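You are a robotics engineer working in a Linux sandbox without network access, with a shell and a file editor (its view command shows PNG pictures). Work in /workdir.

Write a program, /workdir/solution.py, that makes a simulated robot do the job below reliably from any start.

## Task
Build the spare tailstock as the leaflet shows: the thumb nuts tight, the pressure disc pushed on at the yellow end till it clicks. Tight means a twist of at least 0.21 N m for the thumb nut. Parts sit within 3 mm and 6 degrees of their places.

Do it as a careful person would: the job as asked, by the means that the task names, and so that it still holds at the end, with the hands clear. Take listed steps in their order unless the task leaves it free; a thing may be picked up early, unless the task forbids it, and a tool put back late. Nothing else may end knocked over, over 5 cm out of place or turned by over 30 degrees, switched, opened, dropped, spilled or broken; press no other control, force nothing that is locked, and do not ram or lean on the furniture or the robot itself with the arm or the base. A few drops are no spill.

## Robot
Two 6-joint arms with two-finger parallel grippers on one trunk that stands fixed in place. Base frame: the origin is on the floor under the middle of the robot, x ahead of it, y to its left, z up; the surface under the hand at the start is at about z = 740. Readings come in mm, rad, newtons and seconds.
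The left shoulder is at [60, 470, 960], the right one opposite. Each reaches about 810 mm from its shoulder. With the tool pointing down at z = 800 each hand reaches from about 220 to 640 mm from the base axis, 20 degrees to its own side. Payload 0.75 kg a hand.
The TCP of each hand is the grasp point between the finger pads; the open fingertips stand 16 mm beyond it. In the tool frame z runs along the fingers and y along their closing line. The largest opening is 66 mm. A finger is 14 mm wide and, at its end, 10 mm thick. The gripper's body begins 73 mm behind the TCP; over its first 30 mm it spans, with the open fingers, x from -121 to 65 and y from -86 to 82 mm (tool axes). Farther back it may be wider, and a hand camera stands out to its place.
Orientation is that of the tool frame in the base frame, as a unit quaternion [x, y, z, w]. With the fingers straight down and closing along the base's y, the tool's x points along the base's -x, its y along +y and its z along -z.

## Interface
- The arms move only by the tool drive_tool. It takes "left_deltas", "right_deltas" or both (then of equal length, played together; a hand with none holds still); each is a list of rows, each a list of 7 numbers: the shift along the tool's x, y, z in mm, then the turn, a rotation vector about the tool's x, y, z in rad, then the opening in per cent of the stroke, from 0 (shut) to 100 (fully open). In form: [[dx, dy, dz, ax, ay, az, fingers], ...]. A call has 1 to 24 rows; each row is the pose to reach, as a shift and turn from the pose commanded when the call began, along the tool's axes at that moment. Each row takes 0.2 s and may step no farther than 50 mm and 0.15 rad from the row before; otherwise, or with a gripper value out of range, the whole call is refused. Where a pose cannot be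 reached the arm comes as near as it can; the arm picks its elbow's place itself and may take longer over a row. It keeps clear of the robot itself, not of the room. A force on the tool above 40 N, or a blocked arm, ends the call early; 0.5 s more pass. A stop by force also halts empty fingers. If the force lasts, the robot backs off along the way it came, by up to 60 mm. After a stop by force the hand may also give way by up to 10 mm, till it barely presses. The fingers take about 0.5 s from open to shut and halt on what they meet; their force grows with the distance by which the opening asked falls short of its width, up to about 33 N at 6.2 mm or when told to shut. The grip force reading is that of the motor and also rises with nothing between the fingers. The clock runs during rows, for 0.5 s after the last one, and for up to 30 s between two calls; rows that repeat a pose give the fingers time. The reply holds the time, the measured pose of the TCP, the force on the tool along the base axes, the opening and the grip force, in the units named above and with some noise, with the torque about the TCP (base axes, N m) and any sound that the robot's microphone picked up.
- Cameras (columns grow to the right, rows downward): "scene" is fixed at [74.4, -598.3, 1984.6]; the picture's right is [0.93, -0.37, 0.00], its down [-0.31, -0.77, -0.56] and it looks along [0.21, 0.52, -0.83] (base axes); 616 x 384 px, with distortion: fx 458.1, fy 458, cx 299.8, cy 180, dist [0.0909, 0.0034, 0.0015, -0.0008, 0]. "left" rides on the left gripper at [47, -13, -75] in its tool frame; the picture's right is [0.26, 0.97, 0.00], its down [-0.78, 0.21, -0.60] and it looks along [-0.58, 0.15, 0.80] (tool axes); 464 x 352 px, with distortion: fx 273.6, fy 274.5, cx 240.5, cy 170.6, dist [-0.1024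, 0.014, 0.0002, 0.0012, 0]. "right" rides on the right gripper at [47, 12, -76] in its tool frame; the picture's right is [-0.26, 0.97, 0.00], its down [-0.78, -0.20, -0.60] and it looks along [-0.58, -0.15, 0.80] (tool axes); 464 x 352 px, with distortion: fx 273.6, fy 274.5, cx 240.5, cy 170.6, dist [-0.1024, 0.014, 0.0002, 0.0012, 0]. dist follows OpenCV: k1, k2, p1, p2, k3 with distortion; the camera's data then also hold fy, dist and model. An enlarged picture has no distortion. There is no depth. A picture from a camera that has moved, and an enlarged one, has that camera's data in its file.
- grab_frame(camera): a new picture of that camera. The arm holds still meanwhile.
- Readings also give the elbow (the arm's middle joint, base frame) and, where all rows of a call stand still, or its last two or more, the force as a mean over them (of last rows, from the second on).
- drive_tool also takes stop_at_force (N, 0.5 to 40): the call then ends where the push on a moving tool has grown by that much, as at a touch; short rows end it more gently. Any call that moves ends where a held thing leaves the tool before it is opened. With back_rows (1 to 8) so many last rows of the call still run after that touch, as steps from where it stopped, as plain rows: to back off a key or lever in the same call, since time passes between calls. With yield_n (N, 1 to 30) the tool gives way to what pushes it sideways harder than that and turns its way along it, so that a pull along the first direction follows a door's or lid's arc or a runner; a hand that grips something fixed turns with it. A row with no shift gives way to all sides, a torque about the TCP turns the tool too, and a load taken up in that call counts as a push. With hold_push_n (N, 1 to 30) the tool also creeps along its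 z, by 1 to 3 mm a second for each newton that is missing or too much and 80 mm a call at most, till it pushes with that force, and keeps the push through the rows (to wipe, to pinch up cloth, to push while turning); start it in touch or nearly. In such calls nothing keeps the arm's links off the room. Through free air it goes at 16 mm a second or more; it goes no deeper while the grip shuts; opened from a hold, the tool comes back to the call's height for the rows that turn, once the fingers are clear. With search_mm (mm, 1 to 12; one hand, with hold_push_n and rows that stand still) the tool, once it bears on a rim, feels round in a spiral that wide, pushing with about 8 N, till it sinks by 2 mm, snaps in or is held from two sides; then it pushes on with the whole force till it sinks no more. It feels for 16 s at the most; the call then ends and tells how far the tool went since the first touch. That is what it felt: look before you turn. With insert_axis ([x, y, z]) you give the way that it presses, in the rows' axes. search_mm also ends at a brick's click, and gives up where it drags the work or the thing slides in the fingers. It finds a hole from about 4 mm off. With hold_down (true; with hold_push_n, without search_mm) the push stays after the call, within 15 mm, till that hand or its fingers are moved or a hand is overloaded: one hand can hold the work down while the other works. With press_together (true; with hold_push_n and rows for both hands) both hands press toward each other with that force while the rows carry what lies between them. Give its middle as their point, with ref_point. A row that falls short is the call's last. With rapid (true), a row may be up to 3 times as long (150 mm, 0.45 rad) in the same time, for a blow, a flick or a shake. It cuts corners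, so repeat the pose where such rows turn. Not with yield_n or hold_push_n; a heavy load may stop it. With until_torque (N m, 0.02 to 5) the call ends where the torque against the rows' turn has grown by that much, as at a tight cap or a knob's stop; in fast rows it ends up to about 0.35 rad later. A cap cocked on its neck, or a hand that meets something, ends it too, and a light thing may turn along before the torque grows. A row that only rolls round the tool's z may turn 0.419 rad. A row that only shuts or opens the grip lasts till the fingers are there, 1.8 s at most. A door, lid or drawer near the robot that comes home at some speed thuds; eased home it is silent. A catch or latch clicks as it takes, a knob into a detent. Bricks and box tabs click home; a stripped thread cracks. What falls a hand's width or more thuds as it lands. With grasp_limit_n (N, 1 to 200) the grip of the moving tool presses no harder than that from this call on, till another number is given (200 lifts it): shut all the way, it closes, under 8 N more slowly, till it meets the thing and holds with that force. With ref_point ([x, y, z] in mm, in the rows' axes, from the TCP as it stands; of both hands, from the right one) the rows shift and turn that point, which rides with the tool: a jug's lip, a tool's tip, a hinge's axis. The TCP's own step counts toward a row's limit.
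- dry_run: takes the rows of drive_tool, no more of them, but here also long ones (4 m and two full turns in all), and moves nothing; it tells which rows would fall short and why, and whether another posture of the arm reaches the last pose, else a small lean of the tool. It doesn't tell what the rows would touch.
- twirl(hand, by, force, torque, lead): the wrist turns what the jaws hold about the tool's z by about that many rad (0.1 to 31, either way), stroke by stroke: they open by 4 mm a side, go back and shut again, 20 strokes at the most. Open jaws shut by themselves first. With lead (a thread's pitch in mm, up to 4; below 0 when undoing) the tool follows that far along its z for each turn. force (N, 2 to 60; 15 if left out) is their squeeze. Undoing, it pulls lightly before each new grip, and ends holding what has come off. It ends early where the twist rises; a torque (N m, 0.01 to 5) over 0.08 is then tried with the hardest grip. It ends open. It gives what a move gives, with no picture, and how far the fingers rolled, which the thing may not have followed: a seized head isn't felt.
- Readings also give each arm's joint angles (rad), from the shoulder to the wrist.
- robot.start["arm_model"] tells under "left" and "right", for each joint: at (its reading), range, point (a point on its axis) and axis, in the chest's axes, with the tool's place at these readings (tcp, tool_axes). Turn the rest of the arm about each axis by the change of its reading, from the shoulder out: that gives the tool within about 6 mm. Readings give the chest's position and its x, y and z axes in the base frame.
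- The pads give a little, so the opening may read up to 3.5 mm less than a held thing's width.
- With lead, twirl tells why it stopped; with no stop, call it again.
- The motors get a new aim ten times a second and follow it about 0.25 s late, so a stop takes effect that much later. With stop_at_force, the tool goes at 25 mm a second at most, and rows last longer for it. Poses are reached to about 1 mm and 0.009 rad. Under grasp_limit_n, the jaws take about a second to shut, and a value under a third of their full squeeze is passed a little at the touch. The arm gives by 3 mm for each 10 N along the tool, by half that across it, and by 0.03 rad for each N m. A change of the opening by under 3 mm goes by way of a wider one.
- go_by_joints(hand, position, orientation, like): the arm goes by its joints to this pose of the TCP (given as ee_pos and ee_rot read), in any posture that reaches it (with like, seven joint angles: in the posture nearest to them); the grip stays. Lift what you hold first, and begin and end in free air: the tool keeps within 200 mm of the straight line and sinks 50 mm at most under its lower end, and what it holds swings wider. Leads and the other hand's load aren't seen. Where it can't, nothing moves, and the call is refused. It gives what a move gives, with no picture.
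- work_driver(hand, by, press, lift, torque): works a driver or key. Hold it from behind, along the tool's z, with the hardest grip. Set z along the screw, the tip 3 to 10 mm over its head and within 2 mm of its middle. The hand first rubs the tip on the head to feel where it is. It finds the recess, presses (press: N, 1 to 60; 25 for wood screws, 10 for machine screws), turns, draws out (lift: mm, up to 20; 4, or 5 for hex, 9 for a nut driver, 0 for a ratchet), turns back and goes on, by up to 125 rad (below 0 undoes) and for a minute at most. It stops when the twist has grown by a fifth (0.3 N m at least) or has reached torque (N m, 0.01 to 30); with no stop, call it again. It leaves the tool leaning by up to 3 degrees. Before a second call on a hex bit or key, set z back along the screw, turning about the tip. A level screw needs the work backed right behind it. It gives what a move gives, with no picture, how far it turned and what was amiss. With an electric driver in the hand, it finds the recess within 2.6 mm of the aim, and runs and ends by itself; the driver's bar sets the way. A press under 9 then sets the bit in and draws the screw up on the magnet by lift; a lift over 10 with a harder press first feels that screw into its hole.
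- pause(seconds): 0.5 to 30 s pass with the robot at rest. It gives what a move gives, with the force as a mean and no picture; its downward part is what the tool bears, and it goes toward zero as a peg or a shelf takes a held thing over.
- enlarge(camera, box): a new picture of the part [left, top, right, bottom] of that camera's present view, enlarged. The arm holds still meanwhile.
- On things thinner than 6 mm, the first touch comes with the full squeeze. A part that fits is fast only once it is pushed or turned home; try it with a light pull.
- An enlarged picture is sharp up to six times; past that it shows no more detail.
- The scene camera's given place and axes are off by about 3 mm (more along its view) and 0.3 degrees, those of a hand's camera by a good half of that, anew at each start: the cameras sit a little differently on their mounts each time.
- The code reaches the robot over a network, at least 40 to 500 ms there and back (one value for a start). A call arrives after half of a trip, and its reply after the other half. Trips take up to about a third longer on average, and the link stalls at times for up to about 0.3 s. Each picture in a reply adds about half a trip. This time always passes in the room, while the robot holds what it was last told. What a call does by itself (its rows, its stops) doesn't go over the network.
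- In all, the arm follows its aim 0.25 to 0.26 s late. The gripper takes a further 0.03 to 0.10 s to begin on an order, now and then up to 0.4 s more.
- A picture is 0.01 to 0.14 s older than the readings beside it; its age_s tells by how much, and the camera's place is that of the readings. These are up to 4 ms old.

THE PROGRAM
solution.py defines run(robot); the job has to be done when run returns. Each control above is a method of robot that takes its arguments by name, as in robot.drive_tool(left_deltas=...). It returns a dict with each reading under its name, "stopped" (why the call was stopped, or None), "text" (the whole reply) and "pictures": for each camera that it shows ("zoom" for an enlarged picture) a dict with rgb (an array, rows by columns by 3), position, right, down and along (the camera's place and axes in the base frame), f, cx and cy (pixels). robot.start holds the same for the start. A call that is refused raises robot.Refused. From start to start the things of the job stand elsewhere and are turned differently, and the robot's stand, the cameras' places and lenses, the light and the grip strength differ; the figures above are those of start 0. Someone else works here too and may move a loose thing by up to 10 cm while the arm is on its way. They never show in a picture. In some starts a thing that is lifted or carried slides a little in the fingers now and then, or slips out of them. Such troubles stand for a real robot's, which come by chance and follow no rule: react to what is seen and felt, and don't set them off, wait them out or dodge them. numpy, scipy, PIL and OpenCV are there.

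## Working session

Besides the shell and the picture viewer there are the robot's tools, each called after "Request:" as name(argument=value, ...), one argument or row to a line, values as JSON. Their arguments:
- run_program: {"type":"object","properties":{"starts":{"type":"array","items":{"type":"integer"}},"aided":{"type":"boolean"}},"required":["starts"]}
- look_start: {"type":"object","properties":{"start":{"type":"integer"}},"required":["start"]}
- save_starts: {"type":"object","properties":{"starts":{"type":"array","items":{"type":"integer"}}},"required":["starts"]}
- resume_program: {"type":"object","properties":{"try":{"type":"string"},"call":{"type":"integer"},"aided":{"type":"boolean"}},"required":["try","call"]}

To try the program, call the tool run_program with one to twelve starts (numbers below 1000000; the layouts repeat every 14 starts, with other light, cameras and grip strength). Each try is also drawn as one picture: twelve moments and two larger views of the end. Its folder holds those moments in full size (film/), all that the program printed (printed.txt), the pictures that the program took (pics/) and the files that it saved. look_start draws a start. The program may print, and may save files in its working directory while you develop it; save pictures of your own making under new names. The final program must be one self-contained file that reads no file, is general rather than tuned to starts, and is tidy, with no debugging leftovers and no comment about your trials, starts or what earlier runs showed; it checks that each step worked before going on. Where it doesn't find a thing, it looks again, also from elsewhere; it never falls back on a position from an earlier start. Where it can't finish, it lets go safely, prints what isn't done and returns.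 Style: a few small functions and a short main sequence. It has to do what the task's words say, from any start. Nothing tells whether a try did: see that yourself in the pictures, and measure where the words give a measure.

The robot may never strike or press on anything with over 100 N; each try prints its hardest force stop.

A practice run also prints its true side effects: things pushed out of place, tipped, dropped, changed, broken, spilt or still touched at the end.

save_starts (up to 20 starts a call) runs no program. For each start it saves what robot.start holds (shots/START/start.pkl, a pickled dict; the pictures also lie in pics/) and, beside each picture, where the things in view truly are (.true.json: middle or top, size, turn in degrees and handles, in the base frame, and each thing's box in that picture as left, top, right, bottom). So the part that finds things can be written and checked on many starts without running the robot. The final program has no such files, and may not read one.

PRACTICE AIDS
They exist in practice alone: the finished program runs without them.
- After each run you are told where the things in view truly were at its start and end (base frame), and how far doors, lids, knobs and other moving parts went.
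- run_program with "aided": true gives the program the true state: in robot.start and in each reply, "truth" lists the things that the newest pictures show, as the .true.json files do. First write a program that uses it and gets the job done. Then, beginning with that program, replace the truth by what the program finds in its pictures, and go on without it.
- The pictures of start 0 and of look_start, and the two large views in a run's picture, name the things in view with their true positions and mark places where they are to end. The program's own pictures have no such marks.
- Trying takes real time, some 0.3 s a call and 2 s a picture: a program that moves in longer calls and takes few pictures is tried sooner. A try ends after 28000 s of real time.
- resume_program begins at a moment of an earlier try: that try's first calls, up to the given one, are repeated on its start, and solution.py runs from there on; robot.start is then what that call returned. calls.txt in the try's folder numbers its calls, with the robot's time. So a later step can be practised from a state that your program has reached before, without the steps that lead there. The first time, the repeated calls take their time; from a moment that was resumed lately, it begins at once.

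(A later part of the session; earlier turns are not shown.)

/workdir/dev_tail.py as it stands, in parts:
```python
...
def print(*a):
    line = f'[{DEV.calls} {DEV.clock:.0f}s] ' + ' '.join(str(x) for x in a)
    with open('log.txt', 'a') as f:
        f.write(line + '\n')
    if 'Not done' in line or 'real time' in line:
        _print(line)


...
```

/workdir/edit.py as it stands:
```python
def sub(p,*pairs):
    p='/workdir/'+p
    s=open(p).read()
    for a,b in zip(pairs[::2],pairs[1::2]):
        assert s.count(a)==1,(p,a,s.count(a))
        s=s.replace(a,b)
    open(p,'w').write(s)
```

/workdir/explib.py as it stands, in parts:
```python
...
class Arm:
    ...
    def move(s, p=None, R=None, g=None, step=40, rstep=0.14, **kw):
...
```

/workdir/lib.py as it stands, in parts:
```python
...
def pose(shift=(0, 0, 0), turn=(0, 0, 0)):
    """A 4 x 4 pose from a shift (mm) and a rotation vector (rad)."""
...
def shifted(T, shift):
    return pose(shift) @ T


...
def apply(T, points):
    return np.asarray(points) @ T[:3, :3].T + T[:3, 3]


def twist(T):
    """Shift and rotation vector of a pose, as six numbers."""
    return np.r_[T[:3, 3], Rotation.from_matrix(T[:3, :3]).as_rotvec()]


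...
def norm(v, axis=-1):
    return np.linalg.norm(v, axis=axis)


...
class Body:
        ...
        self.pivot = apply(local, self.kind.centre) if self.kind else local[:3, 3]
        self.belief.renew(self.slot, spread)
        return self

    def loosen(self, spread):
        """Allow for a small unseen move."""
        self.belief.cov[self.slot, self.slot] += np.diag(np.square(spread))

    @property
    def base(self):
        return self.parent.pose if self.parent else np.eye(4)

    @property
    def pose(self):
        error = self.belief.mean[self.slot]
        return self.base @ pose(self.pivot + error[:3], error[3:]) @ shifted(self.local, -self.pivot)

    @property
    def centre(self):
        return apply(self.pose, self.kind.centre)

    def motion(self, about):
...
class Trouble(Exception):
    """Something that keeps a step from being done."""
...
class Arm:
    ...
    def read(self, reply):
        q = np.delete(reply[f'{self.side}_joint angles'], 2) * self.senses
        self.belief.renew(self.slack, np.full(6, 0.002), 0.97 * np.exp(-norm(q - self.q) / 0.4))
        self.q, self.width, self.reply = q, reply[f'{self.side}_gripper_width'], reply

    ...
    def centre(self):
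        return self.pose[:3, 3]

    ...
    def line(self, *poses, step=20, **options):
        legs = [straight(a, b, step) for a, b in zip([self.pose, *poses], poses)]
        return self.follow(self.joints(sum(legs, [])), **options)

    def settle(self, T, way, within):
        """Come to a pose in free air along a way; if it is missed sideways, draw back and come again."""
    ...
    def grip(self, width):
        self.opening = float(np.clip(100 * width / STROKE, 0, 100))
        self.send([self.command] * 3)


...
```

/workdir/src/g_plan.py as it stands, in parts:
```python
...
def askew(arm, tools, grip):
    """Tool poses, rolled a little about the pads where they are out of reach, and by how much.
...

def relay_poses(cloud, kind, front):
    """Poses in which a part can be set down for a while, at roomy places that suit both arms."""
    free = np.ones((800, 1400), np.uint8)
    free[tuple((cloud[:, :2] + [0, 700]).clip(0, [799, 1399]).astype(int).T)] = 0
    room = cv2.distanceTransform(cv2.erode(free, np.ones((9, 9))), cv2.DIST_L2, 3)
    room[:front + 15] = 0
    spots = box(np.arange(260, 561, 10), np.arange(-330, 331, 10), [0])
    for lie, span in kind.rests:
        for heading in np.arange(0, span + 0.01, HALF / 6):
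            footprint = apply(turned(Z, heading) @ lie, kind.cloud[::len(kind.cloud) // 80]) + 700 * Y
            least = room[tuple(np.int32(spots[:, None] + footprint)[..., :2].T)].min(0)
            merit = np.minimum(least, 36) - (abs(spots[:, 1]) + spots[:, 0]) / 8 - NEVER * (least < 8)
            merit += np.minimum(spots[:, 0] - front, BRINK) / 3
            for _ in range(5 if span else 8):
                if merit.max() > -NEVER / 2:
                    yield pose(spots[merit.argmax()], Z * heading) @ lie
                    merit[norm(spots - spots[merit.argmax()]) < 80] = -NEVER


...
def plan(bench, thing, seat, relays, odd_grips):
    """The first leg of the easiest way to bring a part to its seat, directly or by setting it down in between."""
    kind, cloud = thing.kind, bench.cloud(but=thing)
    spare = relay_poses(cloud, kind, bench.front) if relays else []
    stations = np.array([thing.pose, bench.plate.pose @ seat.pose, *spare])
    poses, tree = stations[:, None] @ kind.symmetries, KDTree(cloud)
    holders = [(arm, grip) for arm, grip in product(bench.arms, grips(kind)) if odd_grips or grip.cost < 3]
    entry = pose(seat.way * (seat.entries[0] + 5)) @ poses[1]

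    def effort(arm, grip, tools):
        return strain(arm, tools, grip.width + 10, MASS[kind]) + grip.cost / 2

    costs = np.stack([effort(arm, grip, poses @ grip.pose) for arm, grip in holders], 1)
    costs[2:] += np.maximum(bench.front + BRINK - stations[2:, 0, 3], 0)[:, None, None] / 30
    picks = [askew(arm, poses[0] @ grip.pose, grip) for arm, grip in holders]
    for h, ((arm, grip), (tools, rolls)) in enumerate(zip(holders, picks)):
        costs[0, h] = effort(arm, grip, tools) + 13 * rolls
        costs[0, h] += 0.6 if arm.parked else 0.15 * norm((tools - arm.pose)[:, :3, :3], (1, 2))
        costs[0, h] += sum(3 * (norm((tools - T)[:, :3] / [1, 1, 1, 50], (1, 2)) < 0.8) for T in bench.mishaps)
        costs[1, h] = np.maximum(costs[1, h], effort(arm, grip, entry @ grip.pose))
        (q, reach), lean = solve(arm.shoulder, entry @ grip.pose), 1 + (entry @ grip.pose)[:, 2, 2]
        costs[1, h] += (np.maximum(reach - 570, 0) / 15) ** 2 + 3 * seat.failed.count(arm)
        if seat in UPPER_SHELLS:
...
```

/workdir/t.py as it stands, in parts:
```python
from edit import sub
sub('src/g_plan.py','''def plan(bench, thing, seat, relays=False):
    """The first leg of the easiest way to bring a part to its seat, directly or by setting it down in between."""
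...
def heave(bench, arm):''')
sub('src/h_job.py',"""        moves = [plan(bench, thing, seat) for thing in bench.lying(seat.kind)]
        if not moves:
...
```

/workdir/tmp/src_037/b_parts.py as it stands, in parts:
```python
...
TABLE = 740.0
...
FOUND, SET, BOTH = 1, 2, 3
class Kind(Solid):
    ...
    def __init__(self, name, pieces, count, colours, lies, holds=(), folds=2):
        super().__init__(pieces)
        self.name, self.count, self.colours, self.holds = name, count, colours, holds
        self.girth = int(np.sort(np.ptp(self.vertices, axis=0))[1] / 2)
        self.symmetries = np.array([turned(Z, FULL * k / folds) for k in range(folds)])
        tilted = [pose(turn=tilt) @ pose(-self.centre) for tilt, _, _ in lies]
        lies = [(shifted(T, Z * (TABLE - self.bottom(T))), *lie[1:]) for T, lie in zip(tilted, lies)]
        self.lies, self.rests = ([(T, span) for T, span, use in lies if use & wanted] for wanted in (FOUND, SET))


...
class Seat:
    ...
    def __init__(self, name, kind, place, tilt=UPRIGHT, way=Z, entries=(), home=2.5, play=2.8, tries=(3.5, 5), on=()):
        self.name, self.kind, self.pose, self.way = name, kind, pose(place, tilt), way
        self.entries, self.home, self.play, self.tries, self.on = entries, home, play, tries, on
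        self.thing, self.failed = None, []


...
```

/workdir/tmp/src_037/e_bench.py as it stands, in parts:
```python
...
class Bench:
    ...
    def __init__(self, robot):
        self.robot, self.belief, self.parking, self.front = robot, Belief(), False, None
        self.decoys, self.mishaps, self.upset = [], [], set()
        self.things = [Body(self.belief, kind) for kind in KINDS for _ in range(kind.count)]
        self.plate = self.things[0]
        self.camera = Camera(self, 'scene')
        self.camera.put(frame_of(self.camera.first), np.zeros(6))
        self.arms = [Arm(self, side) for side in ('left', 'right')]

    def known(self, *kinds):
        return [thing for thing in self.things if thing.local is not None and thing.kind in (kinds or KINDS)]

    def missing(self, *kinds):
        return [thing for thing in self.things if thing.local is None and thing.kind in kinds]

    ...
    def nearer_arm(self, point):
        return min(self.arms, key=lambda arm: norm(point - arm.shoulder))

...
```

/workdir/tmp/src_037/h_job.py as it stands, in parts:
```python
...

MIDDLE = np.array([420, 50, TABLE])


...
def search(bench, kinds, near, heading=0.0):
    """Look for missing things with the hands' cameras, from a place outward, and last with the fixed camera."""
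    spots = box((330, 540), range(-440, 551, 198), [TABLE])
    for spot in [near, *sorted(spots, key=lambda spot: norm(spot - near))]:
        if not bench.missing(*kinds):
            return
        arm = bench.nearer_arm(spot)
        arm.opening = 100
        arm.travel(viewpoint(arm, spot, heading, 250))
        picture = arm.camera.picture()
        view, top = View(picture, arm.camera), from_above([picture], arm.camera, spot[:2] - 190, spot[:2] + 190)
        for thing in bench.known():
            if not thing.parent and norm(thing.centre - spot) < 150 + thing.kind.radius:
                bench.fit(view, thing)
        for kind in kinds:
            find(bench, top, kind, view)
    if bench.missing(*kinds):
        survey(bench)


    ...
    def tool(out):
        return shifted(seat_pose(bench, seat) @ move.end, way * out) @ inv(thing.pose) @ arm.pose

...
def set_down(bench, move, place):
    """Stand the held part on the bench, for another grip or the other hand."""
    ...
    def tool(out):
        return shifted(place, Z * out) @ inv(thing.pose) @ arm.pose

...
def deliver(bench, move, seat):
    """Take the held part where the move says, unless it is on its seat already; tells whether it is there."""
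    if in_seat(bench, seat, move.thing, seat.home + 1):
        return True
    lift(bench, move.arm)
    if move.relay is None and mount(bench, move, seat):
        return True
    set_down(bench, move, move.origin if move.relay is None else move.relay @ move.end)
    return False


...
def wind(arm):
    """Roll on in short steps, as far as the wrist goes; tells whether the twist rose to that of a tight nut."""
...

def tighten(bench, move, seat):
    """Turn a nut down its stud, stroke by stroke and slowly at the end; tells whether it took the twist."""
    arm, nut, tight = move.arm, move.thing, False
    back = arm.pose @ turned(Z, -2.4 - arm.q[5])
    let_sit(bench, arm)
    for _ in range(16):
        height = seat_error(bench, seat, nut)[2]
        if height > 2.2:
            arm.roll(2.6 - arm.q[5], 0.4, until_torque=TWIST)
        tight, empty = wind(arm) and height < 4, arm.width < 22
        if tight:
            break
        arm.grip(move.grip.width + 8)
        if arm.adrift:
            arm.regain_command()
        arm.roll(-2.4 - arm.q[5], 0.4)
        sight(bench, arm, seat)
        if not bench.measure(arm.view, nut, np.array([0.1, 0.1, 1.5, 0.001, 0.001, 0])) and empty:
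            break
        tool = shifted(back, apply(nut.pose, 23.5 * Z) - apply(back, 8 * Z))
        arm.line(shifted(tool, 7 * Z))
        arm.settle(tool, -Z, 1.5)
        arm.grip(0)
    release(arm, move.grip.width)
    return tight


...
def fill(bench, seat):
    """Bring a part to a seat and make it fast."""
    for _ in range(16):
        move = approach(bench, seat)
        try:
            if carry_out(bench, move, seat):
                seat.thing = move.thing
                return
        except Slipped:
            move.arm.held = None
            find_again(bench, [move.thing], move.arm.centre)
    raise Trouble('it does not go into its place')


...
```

```bash
cd /workdir; sed -n 603,636p logs/037_start410.txt | cut -c1-200; grep -h "SLIPPED" logs/03[3-7]*.txt | cut -c1-120 | head -40
```

```text
[549 1078s] take nut left at [309.  70. 753.] tool z [-0. -0. -1.] cost 2.1 legs 1 w 27.2 relay None
[550 1084s]       move l 2 by [-10.1   0.5 -36. ] miss [ 0.2 -1.5 -2.3] dq [-17  48  50   0 -97  58] mq [-2  8 -6  1 -3  0] shift [-4.3  3.2 -4.5] F [3.6, -6.4, -1.1] R 472
[551 1084s]     fit nut 0.68/263 moved [2.3  0.22 0.35] 0.1
[551 1084s]     fit nut 0.68/262 moved [2.47 0.09 0.47] 2.5
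[551 1084s]     fit nut 0.70/263 moved [2.56 0.18 0.71] 2.7
[552 1086s]       move l 2 by [ 2.3  1.8 -7.2] miss [-0.7  0.8 -1.2] dq [  6  12   4   0 -18   4] mq [-1 -1  6  3 -6 -3] shift [-4.   3.  -4.2] F [1.3, -1.4, -2.6] R 472
[553 1088s]       move l 3 by [  0.7  -0.8 -12.8] miss [-0.4 -0.9  1. ] dq [  1  28  -3  -2 -25   2] mq [-1 -4  3 -1 -6  2] shift [-4.   3.  -4.2] F [1.4, -1.9, -0.5] R 472
[554 1090s]   taken True width 27.0 of 27.2
[555 1091s]       move l 4 by [ 0.1  0.  30. ] miss [-0.5  0.8 -0.3] dq [  0 -59  -8   0  68   0] mq [ 0 -1  3  0  0  0] shift [-4.   3.  -4.3] F [4.0, -6.3, -1.8] R 472
[556 1094s] STOPPED drive_tool stopped in row 7 (left hand): the held thing left the tool; the commanded pose is now the measured one
[556 1094s] TEXT drive_tool ['heard: thud']
[556 1094s] SLIPPED nut from [309.  71. 802.] at [335.  74. 846.] w 0.0 rows 35
[558 1096s] TEXT grab_frame ['taken']
[559 1096s] TEXT grab_frame ['taken']
[559 1096s]   truth []
[559 1096s] again ['nut'] [335.  74. 846.]
[560 1098s]       move l 2 by [ 0.   0.  34.1] miss [-4.7  0.9  5.1] dq [  0 -47 -40   0  88   0] mq [ -7 -29  32   0 -20  -5] shift [ 0.3  0.2 -7.7] F [0.7, -1.0, -1.1] R 495
[562 1104s]       move l 17 by [-41.4  39.2  94.6] miss [ 1.1 -2.3 -5.4] dq [  -29  -264    86     1   180 -1785] mq [ -1  21 -11   0   4   5] shift [-1.8  3.1 -4.2] F [1.0, -4.1, -0.7] R 481
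[563 1104s]     fit plate 0.87/122 moved [ 0.24 -0.29  0.06] 0.0
[563 1104s]     fit spindle rest 0.83/17 moved [-0.26 -0.09 -0.63] 0.1
[563 1104s]     fit nut board 0.75/56 moved [-0.32  0.1  -0.24] 0.1
[564 1114s]       move l 3 by [-10.   77.6   5. ] miss [-1.4  0.5  2. ] dq [  94 -236  298    0  -75  -10] mq [ 0 -5 -1 -3  7  2] shift [-1.   2.4 -5.7] F [3.7, -5.8, 2.1] R 423
[565 1114s]     fit plate 0.86/163 moved [-0.31  0.22 -0.36] 0.1
[565 1114s]     fit spindle rest 0.79/38 moved [ 0.24 -0.19  0.07] 0.0
[565 1114s]     fit nut board 0.80/22 moved [-0.43  0.15 -0.35] 0.1
[567 1129s]       move l 23 by [ -9.7 494.8 -72.6] miss [ 2.7 -0.5 -1. ] dq [1705  -86  359    4 -273   40] mq [-6  4 -1 -2 -7 -6] shift [-2.5  2.  -4.7] F [1.6, 1.1, -2.1] R 339
[569 1138s]       move r 37 by [282.5 839.9  70. ] miss [ 3.9 -1.4  4. ] dq [2735 -107  -72    0  176   28] mq [-12  -1 -12   7  11  -9] shift [-4.4  2.5 -1.4] F [4.6, 9.9, 3.9] R 500
[570 1138s]     fit plate 0.84/130 moved [-0.9  -0.94 -1.93] 0.2
[570 1138s]     fit nut board 0.70/77 moved [ 0.11 -0.67  0.31] 0.1
[571 1138s]     fit nut 0.47/43 moved [-0.04  0.02 -0.01] 0.5
[571 1138s]   confirm True nut  [237. -80. 754.] 0.82 22 True [237. -81. 754.] [-0.01  1.    0.02]
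[571 1138s] search [335.  74. 740.] [('nut', (array([237., -81., 754.]), 0.0))]
[572 1164s]       move r 7 by [  28.  -141.8 -165.6] miss [-3.   1.7 -1.8] dq [-249   45  550  -58 -420 -255] mq [ 9  1  6  1 -8  7] shift [-2.3  1.7  0.3] F [-4.0, -3.9, -1.3] R 392
[574 1164s]     fit nut 0.62/270 moved [-0.45 -0.39 -0.26] 1.3
[37 94s] SLIPPED block from [503. 369. 792.] at [503. 283. 880.] w 41.8 rows 23
[54 133s] SLIPPED block from [505. 329. 791.] at [479. 181. 879.] w 42.0 rows 21
[109 268s] SLIPPED block from [459. 302. 793.] at [458. 302. 867.] w 54.1 rows 52
[128 320s] SLIPPED block from [452. 299. 792.] at [490. 311. 784.] w 54.6 rows 17
[41 99s] SLIPPED block from [442.  54. 877.] at [444.  52. 860.] w 41.7 rows 6
[71 172s] SLIPPED block from [559. 492. 793.] at [513. 430. 827.] w 41.6 rows 33
[89 215s] SLIPPED block from [505. 468. 791.] at [503. 326. 842.] w 42.0 rows 20
[40 101s] SLIPPED block from [343. 213. 789.] at [390. 105. 866.] w 42.0 rows 43
[58 144s] SLIPPED block from [303. 389. 788.] at [388. 303. 882.] w 41.9 rows 45
[116 441s] SLIPPED block from [369. 154. 791.] at [409.  84. 930.] w 54.4 rows 34
[133 492s] SLIPPED block from [355.  83. 823.] at [346.  52. 899.] w 54.8 rows 13
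[38 109s] SLIPPED block from [302. 229. 791.] at [392. 114. 882.] w 41.6 rows 16
[97 270s] SLIPPED block from [500. 419. 788.] at [522. 290. 846.] w 41.8 rows 37
[37 104s] SLIPPED block from [434. 347. 792.] at [443. 111. 880.] w 41.9 rows 20
[59 153s] SLIPPED block from [437.  96. 847.] at [437.  96. 838.] w 41.6 rows 5
[88 224s] SLIPPED block from [432. 563. 792.] at [483. 358. 852.] w 41.9 rows 16
[106 266s] SLIPPED block from [473. 456. 791.] at [441. 195. 879.] w 41.7 rows 11
[83 246s] SLIPPED block from [328. 237. 788.] at [393.  19. 881.] w 41.6 rows 23
[135 451s] SLIPPED block from [453.   5. 807.] at [ 467. -132.  885.] w 54.4 rows 25
[199 631s] SLIPPED block from [487. -66. 808.] at [423. -55. 904.] w 54.3 rows 30
[67 195s] SLIPPED block from [345. 337. 790.] at [444.  97. 880.] w 41.6 rows 14
[86 239s] SLIPPED block from [445. 100. 879.] at [445.  98. 862.] w 41.9 rows 6
[117 309s] SLIPPED block from [444. 201. 876.] at [444. 198. 864.] w 42.1 rows 6
[36 91s] SLIPPED block from [351. 431. 790.] at [444. 187. 878.] w 41.9 rows 13
[59 139s] SLIPPED block from [356. 560. 795.] at [440. 149. 883.] w 41.6 rows 18
[109 335s] SLIPPED block from [398.  75. 776.] at [472.  21. 824.] w 0.0 rows 24
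[67 194s] SLIPPED block from [496. 514. 786.] at [474. 227. 878.] w 42.0 rows 27
[84 241s] SLIPPED block from [477. 303. 819.] at [400. 111. 880.] w 41.6 rows 18
[173 532s] SLIPPED block from [307. 288. 789.] at [428. 209. 894.] w 54.1 rows 23
[40 106s] SLIPPED block from [295. 345. 792.] at [365. 240. 893.] w 41.9 rows 29
[57 150s] SLIPPED block from [338. 548. 792.] at [428. 435. 867.] w 41.7 rows 19
[38 107s] SLIPPED block from [322. 501. 791.] at [430. 369. 863.] w 41.9 rows 23
[79 213s] SLIPPED block from [326. 378. 792.] at [431. 274. 880.] w 41.8 rows 12
[96 260s] SLIPPED block from [423. 442. 791.] at [423. 301. 889.] w 54.6 rows 32
[39 94s] SLIPPED block from [375. 435. 801.] at [409. 371. 853.] w 41.8 rows 26
[58 138s] SLIPPED block from [306. 297. 791.] at [366. 197. 889.] w 41.9 rows 13
[95 230s] SLIPPED block from [354. 277. 807.] at [357. 250. 894.] w 55.2 rows 34
[174 432s] SLIPPED spindle from [571.  23. 776.] at [546.  91. 816.] w 0.2 rows 26
[193 491s] SLIPPED spindle from [571.  38. 777.] at [467. 232. 865.] w 0.0 rows 23
[606 1417s] SLIPPED nut from [ 307. -284.  810.] at [ 401. -174.  844.] w 0.2 rows 17
```

```bash
cd /workdir; python3 -c "
import cv2,numpy as np
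a=cv2.imread('runs/037_start410/end_scene.png'); a=cv2.resize(a,None,fx=2,fy=2,interpolation=cv2.INTER_CUBIC)
b=cv2.imread('runs/037_start410/slip558.png')
o=np.zeros((a.shape[0],a.shape[1]+b.shape[1],3),np.uint8); o[:,:a.shape[1]]=a; o[:b.shape[0],a.shape[1]:]=b
cv2.imwrite('tmp/a.png',o)"; grep -h "confirm True" logs/037*.txt | grep -v xxx | wc -l; grep -c "\] search" logs/03[3-7]*.txt | grep -v ":0"
```

```text
78
logs/033_start0.txt:4
logs/033_start1.txt:3
logs/033_start10.txt:4
logs/033_start11.txt:7
logs/033_start12.txt:4
logs/033_start13.txt:16
logs/033_start3.txt:4
logs/033_start4.txt:13
logs/033_start5.txt:22
logs/033_start6.txt:2
logs/033_start7.txt:3
logs/033_start8.txt:11
logs/034_start310.txt:3
logs/034_start314.txt:1
logs/034_start316.txt:7
logs/034_start317.txt:1
logs/034_start318.txt:1
logs/034_start319.txt:2
logs/035_start316.txt:2
logs/035_start320.txt:12
logs/035_start401.txt:8
logs/035_start402.txt:1
logs/035_start406.txt:4
logs/036_start316.txt:1
logs/037_start320.txt:8
logs/037_start407.txt:3
logs/037_start408.txt:4
logs/037_start410.txt:37
logs/037_start411.txt:1
logs/037_start412.txt:1
logs/037_start413.txt:1
logs/037_start414.txt:2
logs/037_start415.txt:2
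```

View /workdir/tmp/a.png

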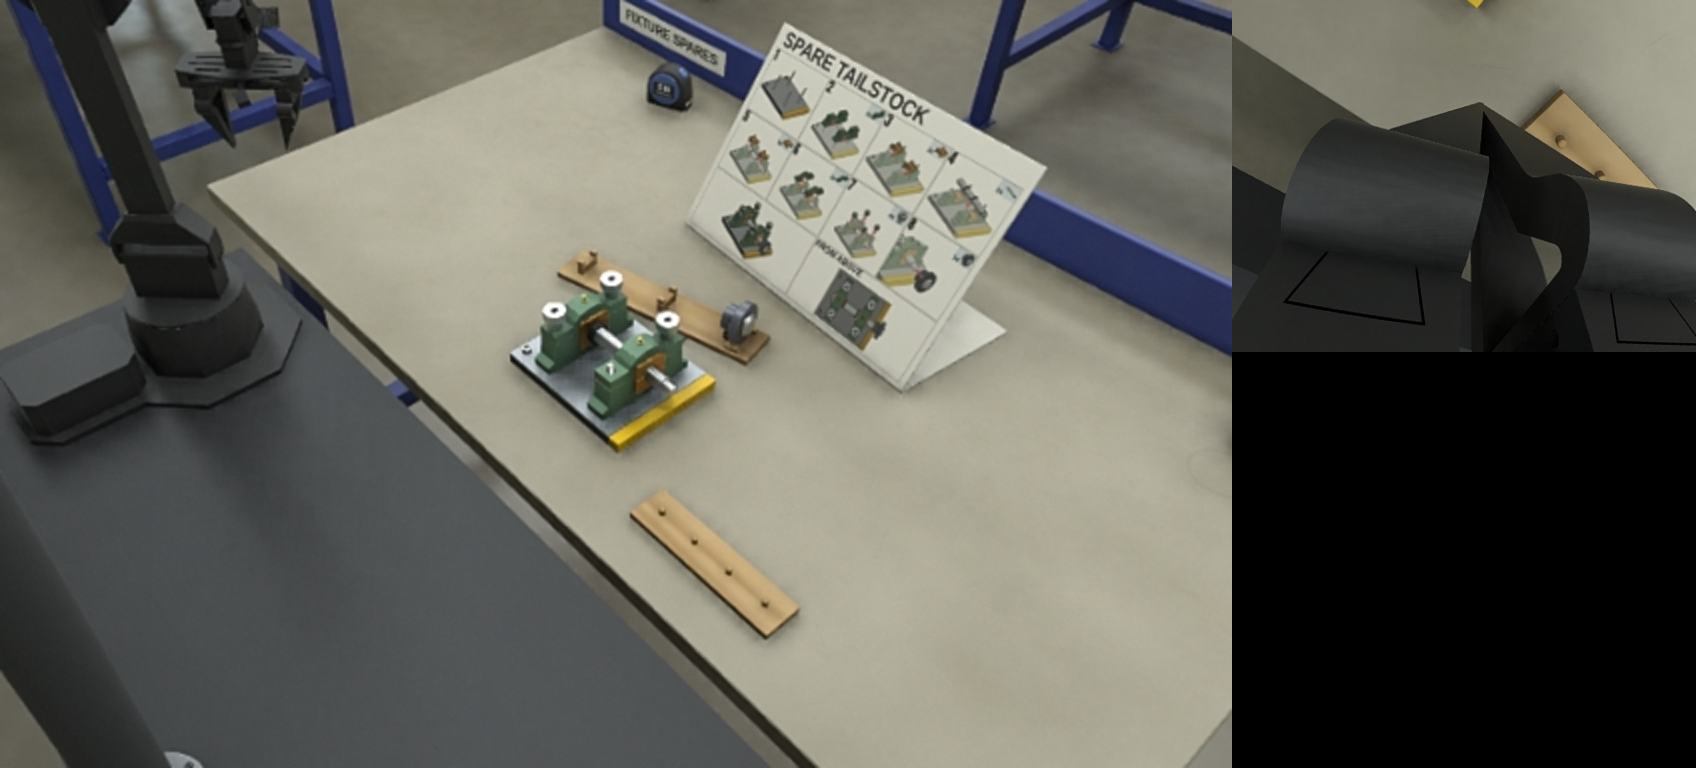

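```bash
cd /workdir; export OMP_NUM_THREADS=1 OPENBLAS_NUM_THREADS=1
python3 - <<'E'
import re,glob
out=[]
for f in glob.glob('logs/03[3-7]*.txt'):
    t=[(int(m.group(1)),int(m.group(2))) for m in re.finditer(r'^\[\d+ (\d+)s\] ===== (\d+)',open(f).read(),re.M)]
    out+=[(b[0]-a[0],a[1],f[5:-4]) for a,b in zip(t,t[1:])]
print(sorted(out)[-12:])
E
cat > tmp/ed.py <<'E'
from edit import sub
sub('src/b_parts.py',
"        self.thing, self.failed = None, []\n",
"        self.thing, self.failed, self.relays = None, [], []\n")
sub('src/g_plan.py',
'''def relay_poses(cloud, kind, front):
    """Poses in which a part can be set down for a while, at roomy places that suit both arms."""
    free = np.ones((800, 1400), np.uint8)
''',
'''def relay_poses(cloud, thing, front):
    """Poses in which a part can be set down for a while, at roomy places that suit both arms.

    An upright part is not set down so that it topples.
    """
    kind, free = thing.kind, np.ones((800, 1400), np.uint8)
''',
"    for lie, span in kind.rests:\n",
"    for lie, span in kind.steady_rests if thing.pose[2, 2] > 0.9 else kind.rests:\n",
"relay_poses(cloud, kind, bench.front)", "relay_poses(cloud, thing, bench.front)",
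'''    picks = [askew(''',
'''    for T in seat.relays:
        alike = norm((stations[2:] - T)[:, 2, :3]) < 0.1
        costs[2:] += (alike * (0.25 + 0.5 * (norm((stations[2:] - T)[:, :3, 3]) < 50)))[:, None, None]
    picks = [askew(''')
sub('src/b_parts.py',
"        self.lies, self.rests = ([(T, span) for T, span, use in lies if use & wanted] for wanted in (FOUND, SET))\n",
"""        self.lies, self.rests, self.steady_rests = ([(T, span) for T, span, use in lies if use & wanted == wanted]
                                                    for wanted in (FOUND, SET, BOTH))
""")
sub('src/h_job.py',
'''    set_down(bench, move, move.origin if move.relay is None else move.relay @ move.end)
''',
'''    seat.relays.append(move.origin if move.relay is None else move.relay @ move.end)
    set_down(bench, move, seat.relays[-1])
''',
'''def tighten(bench, move, seat):
    """Turn a nut down its stud, stroke by stroke and slowly at the end; tells whether it took the twist."""
    arm, nut, tight = move.arm, move.thing, False
''',
'''def regrip(arm, tool):
    """Come down round a nut and shut the fingers; too far down, they would catch on the cap as they turn."""
    for _ in range(3):
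        arm.line(shifted(tool, 7 * Z))
        arm.settle(tool, -Z, 1.5)
        if -4 < arm.centre[2] - tool[2, 3] < 6:
            break
    arm.grip(0)


def tighten(bench, move, seat):
    """Turn a nut down its stud, stroke by stroke and slowly at the end; tells whether it took the twist.

    Where the nut seems high or the fingers low, the twist has to rise in two strokes running.
    """
    arm, nut, tight, rises = move.arm, move.thing, False, 0
''',
'''        tight, empty = wind(arm) and height < 4, arm.width < 22
''',
'''        rises = (rises + 1) * wind(arm)
        doubtful = height > 2.2 or apply(arm.pose, 8 * Z)[2] < apply(nut.pose, 18 * Z)[2]
        tight, empty = rises > doubtful and height < 4, arm.width < 22
''',
'''        tool = shifted(back, apply(nut.pose, 23.5 * Z) - apply(back, 8 * Z))
        arm.line(shifted(tool, 7 * Z))
        arm.settle(tool, -Z, 1.5)
        arm.grip(0)
''',
'''        regrip(arm, shifted(back, apply(nut.pose, 23.5 * Z) - apply(back, 8 * Z)))
''',
'''        if not bench.missing(*kinds):
            return
        arm = bench.nearer_arm(spot)
''',
'''        if not bench.missing(*kinds):
            return
        if bench.clock > bench.give_up_at:
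            raise Trouble('a long search found no part for it')
        arm = bench.nearer_arm(spot)
''',
'''    """Bring a part to a seat and make it fast."""
''',
'''    """Bring a part to a seat and make it fast."""
    bench.give_up_at = bench.clock + PATIENCE
''',
'''MIDDLE = np.array([420, 50, TABLE])
''',
'''MIDDLE, PATIENCE = np.array([420, 50, TABLE]), 1300
''')
sub('src/e_bench.py',
'''        self.decoys, self.mishaps, self.upset = [], [], set()
''',
'''        self.decoys, self.mishaps, self.upset, self.give_up_at = [], [], set(), np.inf
''',
'''    def known(self, *kinds):
''',
'''    @property
    def clock(self):
        return max(arm.reply['clock'] for arm in self.arms)

    def known(self, *kinds):
''')
E
PYTHONPATH=/workdir python3 tmp/ed.py && ./mk.sh && python3 t42.py 037 403:589 403:614 403:636 403:725 2>&1 | grep -v push
```

```text
[(372, 12, '035_start406'), (378, 6, '036_start403'), (396, 11, '037_start412'), (412, 11, '037_start410'), (417, 10, '035_start406'), (440, 11, '035_start406'), (478, 0, '033_start11'), (502, 10, '035_start320'), (537, 11, '034_start319'), (696, 9, '035_start406'), (697, 9, '035_start401'), (1117, 7, '037_start403')]
403 589 a cap [(array([382., -71., 754.]), array([ 0., -1., -0.]), np.False_)]
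   move 6.5s cost 10.9 2 right [382. -71. 754.] grip [-43. -10.   7.] 13.7 z [ 0. -0. -1.] (array([411., -96., 749.]), array([ 0.  , -0.67,  0.74]))
403 614 a cap [(array([418., -98., 759.]), array([ 0., -0.,  1.]), np.False_)]
   move 1.5s cost 8.5 2 right [418. -98. 759.] grip [ 0.  0. 26.] 28 z [ 0.13  0.22 -0.97] (array([ 400., -110.,  740.]), array([0., 0., 1.]))
403 636 a cap [(array([413., -96., 759.]), array([ 0., -0.,  1.]), np.False_)]
   move 2.2s cost 6.6 2 right [413. -96. 759.] grip [ 0.  0. 26.] 28 z [ 0.09  0.15 -0.98] (array([ 400., -110.,  740.]), array([0., 0., 1.]))
403 725 a cap [(array([384., -69., 754.]), array([ 0., -1., -0.]), np.False_)]
   move 5.1s cost 10.0 2 right [384. -69. 754.] grip [-43. -10.   7.] 13.7 z [ 0. -0. -1.] (array([411., -96., 749.]), array([ 0.  , -0.67,  0.74]))
```

```bash
cd /workdir; sed -n 30,165p src/a_geom.py; cat src/c_sight.py
```

```text
def any_turns(count):
    return Rotation.from_quat(RANDOM.normal(size=(count, 4))).as_rotvec()


def shifted(T, shift):
    return pose(shift) @ T


def inv(T):
    out = np.eye(4)
    out[:3, :3] = T[:3, :3].T
    out[:3, 3] = -T[:3, :3].T @ T[:3, 3]
    return out


def apply(T, points):
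    return np.asarray(points) @ T[:3, :3].T + T[:3, 3]


def twist(T):
    """Shift and rotation vector of a pose, as six numbers."""
    return np.r_[T[:3, 3], Rotation.from_matrix(T[:3, :3]).as_rotvec()]


def untwist(six):
    return pose(six[:3], six[3:])


def norm(v, axis=-1):
    return np.linalg.norm(v, axis=axis)


def unit(v):
    return v / np.maximum(np.linalg.norm(v, axis=-1, keepdims=True), 1e-9)


def box(xs, ys, zs):
    return np.array([(x, y, z) for x in xs for y in ys for z in zs], float)


def prism(outline, ys):
    """A convex outline of (x, z) points, drawn out along y."""
    return np.array([(x, y, z) for x, z in outline for y in ys], float)


def lathe(profile, at=(0, 0), sides=24):
    """A convex profile of (radius, height) points, spun round an upright axis."""
    rim = np.exp(2j * np.pi * np.arange(sides) / sides) * 2 / (1 + np.cos(np.pi / sides))
    return np.array([(at[0] + r * p.real, at[1] + r * p.imag, h) for r, h in profile for p in rim])


def both_sides(points, axis=0):
    return [points, points * (1 - 2 * np.eye(3)[axis])]


class Solid:
    """A union of convex pieces; each piece is given as (points, paint)."""

    def __init__(self, pieces):
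        self.pieces = pieces
        self.vertices = np.vstack([points for points, _ in pieces])
        self.splits = np.cumsum([len(points) for points, _ in pieces])[:-1]
        self.paints = np.array([paint for _, paint in pieces])
        planes, edges, normals, base = [], [], [], 0
        for points, _ in pieces:
            hull = ConvexHull(points)
            faces = hull.equations
            planes.append(faces[np.unique(faces.round(4) + 0.0, axis=0, return_index=True)[1]])
            for i, around in enumerate(hull.neighbors):
                for k, j in enumerate(around):
                    if j > i and faces[i, :3] @ faces[j, :3] < 0.99999:
                        edges.append(base + np.delete(hull.simplices[i], k))
                        normals.append(faces[[i, j], :3])
            base += len(points)
        self.planes = np.vstack(planes).astype(np.float32)
        self.owner = np.repeat(np.arange(len(planes)), [len(p) for p in planes])
        self.starts = np.flatnonzero(np.diff(self.owner, prepend=-1))
        self.edges, self.normals = np.array(edges), np.array(normals)
        self.sharp = np.sum(self.normals[:, 0] * self.normals[:, 1], 1) < 0.88
        self.centre = (self.vertices.min(0) + self.vertices.max(0)) / 2
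        self.radius = norm(self.vertices - self.centre).max()

    @cached_property
    def cloud(self):
        """Points all over the surface, crowded toward the edges."""
        triangles = np.vstack([points[ConvexHull(points).simplices] for points, _ in self.pieces])
        sides = triangles - np.roll(triangles, 1, 1)
        counts = norm(np.cross(sides[:, 0], sides[:, 1])) / 40 + norm(sides).max(1) / 20
        triangles = np.repeat(triangles, np.int32(counts + RANDOM.random(len(counts))), 0)
        return np.vstack([self.vertices, np.einsum('ni,nij->nj', RANDOM.dirichlet([0.4] * 3, len(triangles)), triangles)])

    @cached_property
    def corners(self):
        return self.vertices[ConvexHull(self.vertices).vertices]

    @cached_property
    def samples(self):
        return np.vstack([self.corners, RANDOM.permutation(self.cloud)[:80]])

    def bottom(self, T):
        return (self.vertices @ T[2, :3]).min() + T[2, 3]

    def cast(self, eye, rays):
        """Distance, face normal and paint where unit rays from the eye first meet the solid."""
        depth, normal, paint = np.full(len(rays), 1e6), np.zeros((len(rays), 3)), np.full(len(rays), -1)
        near = np.flatnonzero(norm(np.cross(rays, self.centre - eye)) < self.radius)
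        if len(near):
            slope = self.planes[:, :3] @ rays[near].T.astype(np.float32) + np.float32(1e-12)
            t = -(self.planes[:, :3] @ eye + self.planes[:, 3]).astype(np.float32)[:, None] / slope
            entries = np.where(slope < 0, t, np.float32(-1e9))
            entry = np.maximum.reduceat(entries, self.starts)
            leave = np.minimum.reduceat(np.where(slope < 0, np.float32(1e9), t), self.starts)
            entry[(entry > leave) | (entry < 0)] = 1e6
            piece = entry.argmin(0)
            depth[near] = entry.min(0)
            normal[near] = self.planes[np.where(self.owner[:, None] == piece, entries, -2e9).argmax(0), :3]
            paint[near] = self.paints[piece]
        return depth, normal, np.where(depth < 1e6, paint, -1)

    def outline(self, eye, step):
        """Points along the creases and contours that face the eye, as (edge's ends, share of the way)."""
        a, b = self.vertices[self.edges[:, 0]], self.vertices[self.edges[:, 1]]
        front = np.einsum('ijk,ik->ij', self.normals, eye - a) > 0
        shown = np.flatnonzero((front[:, 0] != front[:, 1]) | (self.sharp & front.any(1)))
        ends = np.cumsum(norm(np.cross(b[shown] - a[shown], unit(a[shown] - eye))))
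        along = np.arange(step / 2, ends[-1], step)
        which = np.searchsorted(ends, along)
        lengths = np.diff(ends, prepend=0)[which]
        return self.edges[shown[which]], (1 - (ends[which] - along) / lengths)[:, None]

    def clearance(self, points):
        """Roughly how far each point lies outside the solid."""
        heights = self.planes[:, :3] @ points.T.astype(np.float32) + self.planes[:, 3:]
        return np.maximum.reduceat(heights, self.starts).min(0)


# ------------------------------------------------------------------ what is known, and how well

class Belief:
    """The errors of all joint readings, camera mounts and poses of things, kept by one Kalman filter."""

    def __init__(self, slots=30):
        self.mean, self.cov = np.zeros(6 * slots), np.zeros((6 * slots, 6 * slots))
        self.free = [slice(6 * i, 6 * i + 6) for i in range(slots)]

    def renew(self, slot, spread, keep=0.0):
        """Forget the six errors in this slot, all but the given share."""
        self.mean[slot] *= keep
        self.cov[slot] *= keep
        self.cov[:, slot] *= keep
        self.cov[slot, slot] += np.diag(np.square(spread)) * (1 - keep ** 2)


def loose(shift, turn):
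    return np.repeat([shift, turn], 3)


def flat(shift, turn, height=0.1):
    return np.array([shift, shift, height, 0.001, 0.001, turn])


class Body:
    """A thing or a camera that stands in the room or rides on a parent, at a pose that is not known exactly."""

    def __init__(self, belief, kind=None):
        self.belief, self.kind, self.slot = belief, kind, belief.free.pop()
        self.local, self.parent, self.odd = None, None, False

    def put(self, local, spread, parent=None):
        self.local, self.parent, self.odd = local, parent, False
        self.pivot = apply(local, self.kind.centre) if self.kind else local[:3, 3]
        self.belief.renew(self.slot, spread)
        return self

    def loosen(self, spread):
        """Allow for a small unseen move."""
        self.belief.cov[self.slot, self.slot] += np.diag(np.square(spread))

    @property
    def base(self):
        return self.parent.pose if self.parent else np.eye(4)

    @property
    def pose(self):
        error = self.belief.mean[self.slot]
        return self.base @ pose(self.pivot + error[:3], error[3:]) @ shifted(self.local, -self.pivot)

    @property
    def centre(self):
        return apply(self.pose, self.kind.centre)

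    def motion(self, about):
        """How each error of the belief shifts and turns this body at the given point."""
        out = self.parent.motion(about) if self.parent else np.zeros((6, len(self.belief.mean)))
        base = self.base
        axes = base[:3, :3]
        out[:3, self.slot] = np.c_[axes, np.cross(axes.T, about - apply(base, self.pivot)).T]
        out[3:, self.slot] = np.c_[0 * axes, axes]
        return out


# ------------------------------------------------------------------ pictures

TRUST = np.array([1, 1, 0.7, 1, 1, 1, 0.3, 0, 1])
TINTED = np.eye(9, 4)


def frame_of(picture):
    u, _, v = np.linalg.svd(np.c_[picture['right'], picture['down'], picture['along']])
    T = pose(picture['position'])
    T[:3, :3] = u @ v
    return T


def lens_of(picture):
    return np.array([[picture['f'], 0, picture['cx'] - 0.5],
                     [0, picture.get('fy', picture['f']), picture['cy'] - 0.5], [0, 0, 1]])


def project(lens, points):
    pixels = points @ lens.T
    return pixels[..., :2] / np.maximum(pixels[..., 2:], 1e-3)


def on_level(frame, lens, pixels, height):
    """Where the rays of these pixels meet a level plane."""
    rays = np.c_[pixels, np.ones(len(pixels))] @ (frame[:3, :3] @ np.linalg.inv(lens)).T
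    return frame[:3, 3] + rays * (height - frame[2, 3]) / np.minimum(rays[:, 2:], -1e-3)


def hues(colours):
    return np.log(colours[..., ::2].clip(1) / colours[..., 1:2].clip(1))


def bench_colour(picture):
    """The commonest hue where this camera looks at the bench, at a standard brightness."""
    rgb = cv2.blur(np.float32(picture['rgb']), (5, 5))
    rows, columns = np.nonzero(rgb.mean(2) > 60)
    spots = on_level(frame_of(picture), lens_of(picture), np.c_[columns, rows], TABLE)
    colours = rgb[rows, columns][(abs(spots[:, :2] - [450, 0]) < [200, 600]).all(1)]
    alike = (norm(hues(colours) - hue) < 0.03 for hue in hues(colours[::len(colours) // 60 + 1]))
    colour = np.median(colours[max(alike, key=np.sum)], 0)
    return colour * 140 / colour[1]


def exposure(rgb, colour):
    """How much brighter than the given colour the bench is in this picture."""
    rgb = cv2.blur(np.float32(rgb), (5, 5))[::4, ::4]
    bench = rgb[(norm(hues(rgb) - hues(colour)) < 0.035) & (rgb[..., 1] > 0.5 * colour[1])]
    return np.percentile(bench[:, 1], 65) / colour[1] if len(bench) > 200 else 1


def ramp(values, low, high):
    return np.clip((values - low) / (high - low), 0, 1)


class View:
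    """One picture, with what is needed to lay the outlines of solids over it."""

    def __init__(self, picture, camera, aim=np.eye(4)):
        self.camera, self.aim, self.lens = camera, aim, lens_of(picture)
        self.rgb = np.float32(picture['rgb'] / exposure(picture['rgb'], camera.colour))
        self.size = np.array(self.rgb.shape[1::-1])
        self.image = cv2.GaussianBlur(np.sqrt(self.rgb.clip(0) / 255), (0, 0), 0.6)
        shade = np.log((255 * self.image ** 2 + 10) / np.float32(camera.colour + 10))
        red, green, blue = cv2.split(shade)
        gold = (ramp(green - blue + 0.12 * ramp(green, 0.17, 0.27), 0.26, 0.38)
                * ramp(red - green + 0.2 * ramp(green, 0.15, 0.3), 0.02, 0.08))
        self.tints = cv2.merge([ramp(green - red, 0.07, 0.19) * ramp(green - blue, -0.35, -0.15), gold,
                                ramp(red - green, 0.06, 0.13) * (1 - gold), ramp(green, 0, -1.3)])
        self.cool, self.light, self.fields = (blue - red) * (1 - self.tints[..., GREEN]), green, []

    @property
    def frame(self):
        return self.camera.pose @ self.aim

    def pixels(self, points):
        return project(self.lens, apply(inv(self.frame), points))

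    def field(self, level):
        """Gradients of the tints and the run of all edges, blurred by 2 ** level pixels."""
        if not self.fields:
            across, down = (cv2.Sobel(self.image, -1, *order) / 8 for order in ((1, 0), (0, 1)))
            run = np.dstack([(across ** 2 - down ** 2).sum(2), 2 * (across * down).sum(2)])
            run *= 0.4 / (norm(run)[..., None] + 0.025 ** 2)
            slopes = [cv2.Sobel(self.tints, -1, *order) / 8 for order in ((1, 0), (0, 1))]
            self.fields = [cv2.GaussianBlur(np.dstack([*slopes, run]), (0, 0), 0.8)]
            self.fields.append(cv2.GaussianBlur(self.fields[0], (0, 0), 1.6) * 2)
        while len(self.fields) <= level:
            self.fields.append(cv2.GaussianBlur(self.fields[-1], (0, 0), 3)[::2, ::2] * 2)
        return self.fields[level], 2 ** max(level - 1, 0)

    def edges(self, solid, placed, others, about, step=4):
        """The visible edges of a placed solid: their pixels, normals, paints and flow under a small motion."""
        frame = self.frame
        T = inv(frame) @ placed
        eye = inv(T)[:3, 3]
        ends, share = solid.outline(eye, step * max(norm(eye - solid.centre), 80) / self.lens[0, 0])
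        a, b = apply(T, solid.vertices[ends[:, 0]]), apply(T, solid.vertices[ends[:, 1]])
        points = a + (b - a) * share
        pixel = project(self.lens, points)
        inside = (points[:, 2] > 10) & (pixel > 3).all(1) & (pixel < self.size - 4).all(1)
        points, pixel, side = points[inside], pixel[inside], unit(np.cross(points, b - a)[inside])
        rays = unit(np.vstack([points + 0.08 * side, points - 0.08 * side])) @ frame[:3, :3].T
        depth, normal, paint = first_hits(frame[:3, 3], rays, [(solid, placed), *others])
        depth, normal, paint = depth.reshape(2, -1) - norm(points), normal.reshape(2, -1, 3), paint.reshape(2, -1)
        differ = (abs(depth[0] - depth[1]) > 2) | (np.sum(normal[0] * normal[1], 1) < 0.88) | (paint[0] != paint[1])
        weight = TRUST[paint].min(0)
        shown = differ & (depth.max(0) > -0.6) & (abs(depth.min(0)) < 4) & (weight > 0)
        points, pixel = points[shown], pixel[shown]
        slope = (self.lens[:2] - pixel[:, :, None] * Z) / points[:, 2, None, None] @ frame[:3, :3].T
        lever = apply(frame, points) - about
        return SimpleNamespace(pixel=pixel, normal=unit(side[shown, :2]), paint=paint.T[shown], weight=weight[shown],
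                               flow=np.dstack([slope, np.cross(lever[:, None], slope)]),
                               scale=self.lens[0, 0] / points[:, 2])

    def peaks(self, edges, reach):
        """Along each edge's normal: where the picture has edges, and how well their colours suit."""
        steps = np.arange(-reach - 2, reach + 2.1, 0.5)
        spots = np.float32(edges.pixel[:, None] + steps[:, None] * edges.normal[:, None])
        along = np.float32(edges.normal[:, None, ::-1] * [1.2, -1.2])
        image = sum(cv2.remap(self.image, spots + k * along, None, cv2.INTER_CUBIC, None, cv2.BORDER_REPLICATE)
                    for k in (-1, 0, 1)) / 3
        slope = norm(image[:, 4:-2] - image[:, 2:-4])
        before, here, after = slope[:, :-2], slope[:, 1:-1], slope[:, 2:]
        peak = (here > before) & (here >= after)
        place = steps[4:-4] + peak * 0.25 * (after - before) / np.maximum(2 * here - after - before, 1e-6)
        tints = cv2.remap(self.tints, spots, None, cv2.INTER_LINEAR, None, cv2.BORDER_REPLICATE)
        ahead, behind = TINTED[edges.paint[:, 0]][:, None], TINTED[edges.paint[:, 1]][:, None]
        change = np.sum((tints[:, 8:] - tints[:, :-8]) * (ahead - behind), 2)
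        same = np.sum(np.minimum(tints[:, 8:], tints[:, :-8]) * ahead, 2)
        plain = 1 - np.minimum(tints[:, 8:], tints[:, :-8])[..., :3].max(2)
        suits = np.where((ahead != behind).any(2), ramp(change, 0, 0.3), np.where(ahead.any(2), ramp(same, 0, 0.5), plain))
        return place, peak * suits * here ** 2 / (here ** 2 + 0.03 ** 2)

    def search(self, edges, spread, draws=400):
        """The small motion within this spread that lays the edges best over the picture, and its merit."""
        some = slice(None, None, len(edges.pixel) // 120 + 1)
        pixel, normal, paint, weight = edges.pixel[some], edges.normal[some], edges.paint[some], edges.weight[some]
        change = TINTED[paint[:, 0]] - TINTED[paint[:, 1]]
        run = np.c_[normal[:, 0] ** 2 - normal[:, 1] ** 2, 2 * normal.prod(1)] * np.where(change.any(1), 0.3, 1)[:, None]
        wish = np.float32(np.c_[change * normal[:, :1], change * normal[:, 1:], run] * (weight / weight.sum())[:, None])
        root = np.linalg.cholesky(spread)
        flow = edges.flow[some].reshape(-1, 6) @ root
        _, sweep, turn = np.linalg.svd(flow / len(pixel) ** 0.5, full_matrices=False)
        root, flow = root @ turn.T, np.float32(flow @ turn.T)
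        top = int(np.clip(np.log2(sweep[0] / 3), 0, 3))
        tries = RANDOM.normal(size=(draws, 6)) * 1.2
        for level in (top, *range(top, -1, -1), 0):
            field, shrink = self.field(level)
            spots = np.int32((np.float32(tries) @ flow.T + np.float32(pixel.ravel())) / shrink + 0.5)
            index = spots[:, 1::2].clip(0, len(field) - 1) * field.shape[1] + spots[:, ::2].clip(0, field.shape[1] - 1)
            merit = 2.5 * field.reshape(-1, 10).take(index, 0).reshape(len(tries), -1) @ wish.ravel()
            order = np.argsort(np.sum(tries ** 2, 1) / 100 - merit)
            best = tries[order[:draws // 16]]
            stir = RANDOM.normal(size=(7 * len(best), 6)) * np.minimum(0.5, 0.6 * 2 ** level / (sweep + 1e-6))
            tries = np.vstack([best, np.repeat(best, 7, 0) + stir])
        return root @ best[0], merit[order[0]]


def first_hits(eye, rays, solids):
    depth, normal, paint = np.full(len(rays), 1e6), np.zeros((len(rays), 3)), np.full(len(rays), NOTHING)
    for solid, T in solids:
        near, facing, colour = solid.cast(apply(inv(T), eye), rays @ T[:3, :3])
        nearer = near < depth
        depth[nearer], normal[nearer], paint[nearer] = near[nearer], facing[nearer] @ T[:3, :3].T, colour[nearer]
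    return depth, normal, paint


def nearest_edges(place, strength, shift, blur):
    pull = strength * np.exp(-0.5 * ((place - shift[:, None]) / blur) ** 2)
    total = pull.sum(1)
    return (pull * place).sum(1) / (total + 1e-9), total / (total + 0.15)


def fit(view, body, others, enough=0.45, search=True):
    """Lay a body over the picture and, if enough of its edges agree, learn from it.

    Gives the share of the edges that agree, how many were in sight, and the pose found.
    """
    belief = body.belief
    before, about = belief.mean.copy(), body.centre
    link = body.motion(about) - view.camera.motion(about)
    ray = about - view.frame[:3, 3]
    bias = np.hypot(0.15, 0.6 * norm(ray) / view.lens[0, 0]) / body.kind.radius
    size_error = np.r_[ray * bias, 0, 0, 0]
    spread = link @ belief.cov @ link.T + np.diag(loose(0.12, bias) ** 2) + np.outer(size_error, size_error)
    gain = belief.cov @ link.T
    for blurs in [None] * search + [(2.5, 2, 1.5, 1.2), (1.2, 1, 0.8, 0.8)]:
        edges = view.edges(body.kind, body.pose, others, about)
        if edges.weight.sum() < 8:
            belief.mean = before
            return SimpleNamespace(share=0, seen=0, pose=body.pose)
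        moved, step = link @ (belief.mean - before), np.zeros(6)
        if blurs is None:
            if np.einsum('nij,jk,nik', edges.flow, spread, edges.flow) / len(edges.flow) > 2 ** 2:
                step = view.search(edges, spread, 800)[0]
        else:
            rows = np.einsum('ni,nij->nj', edges.normal, edges.flow)
            peaks = view.peaks(edges, int(3 * blurs[0] + 1))
            for blur in blurs:
                shift, agree = nearest_edges(*peaks, rows @ step, blur)
                weight = agree * edges.weight
                weight *= min(0.5, 30 / (weight.sum() + 1e-9)) / (0.4 ** 2 + (0.2 * edges.scale) ** 2)
                told = (rows.T * weight) @ rows
                step = np.linalg.solve(np.eye(6) + spread @ told, spread @ rows.T @ (weight * shift) - moved)
        belief.mean = before + gain @ np.linalg.solve(spread, moved + step)
    result = SimpleNamespace(share=np.average(agree, weights=edges.weight), seen=edges.weight.sum(), pose=body.pose)
    if result.share >= enough:
        belief.cov -= gain @ told @ np.linalg.solve(np.eye(6) + spread @ told, gain.T)
        belief.cov = (belief.cov + belief.cov.T) / 2
    else:
        belief.mean = before
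    return result
```

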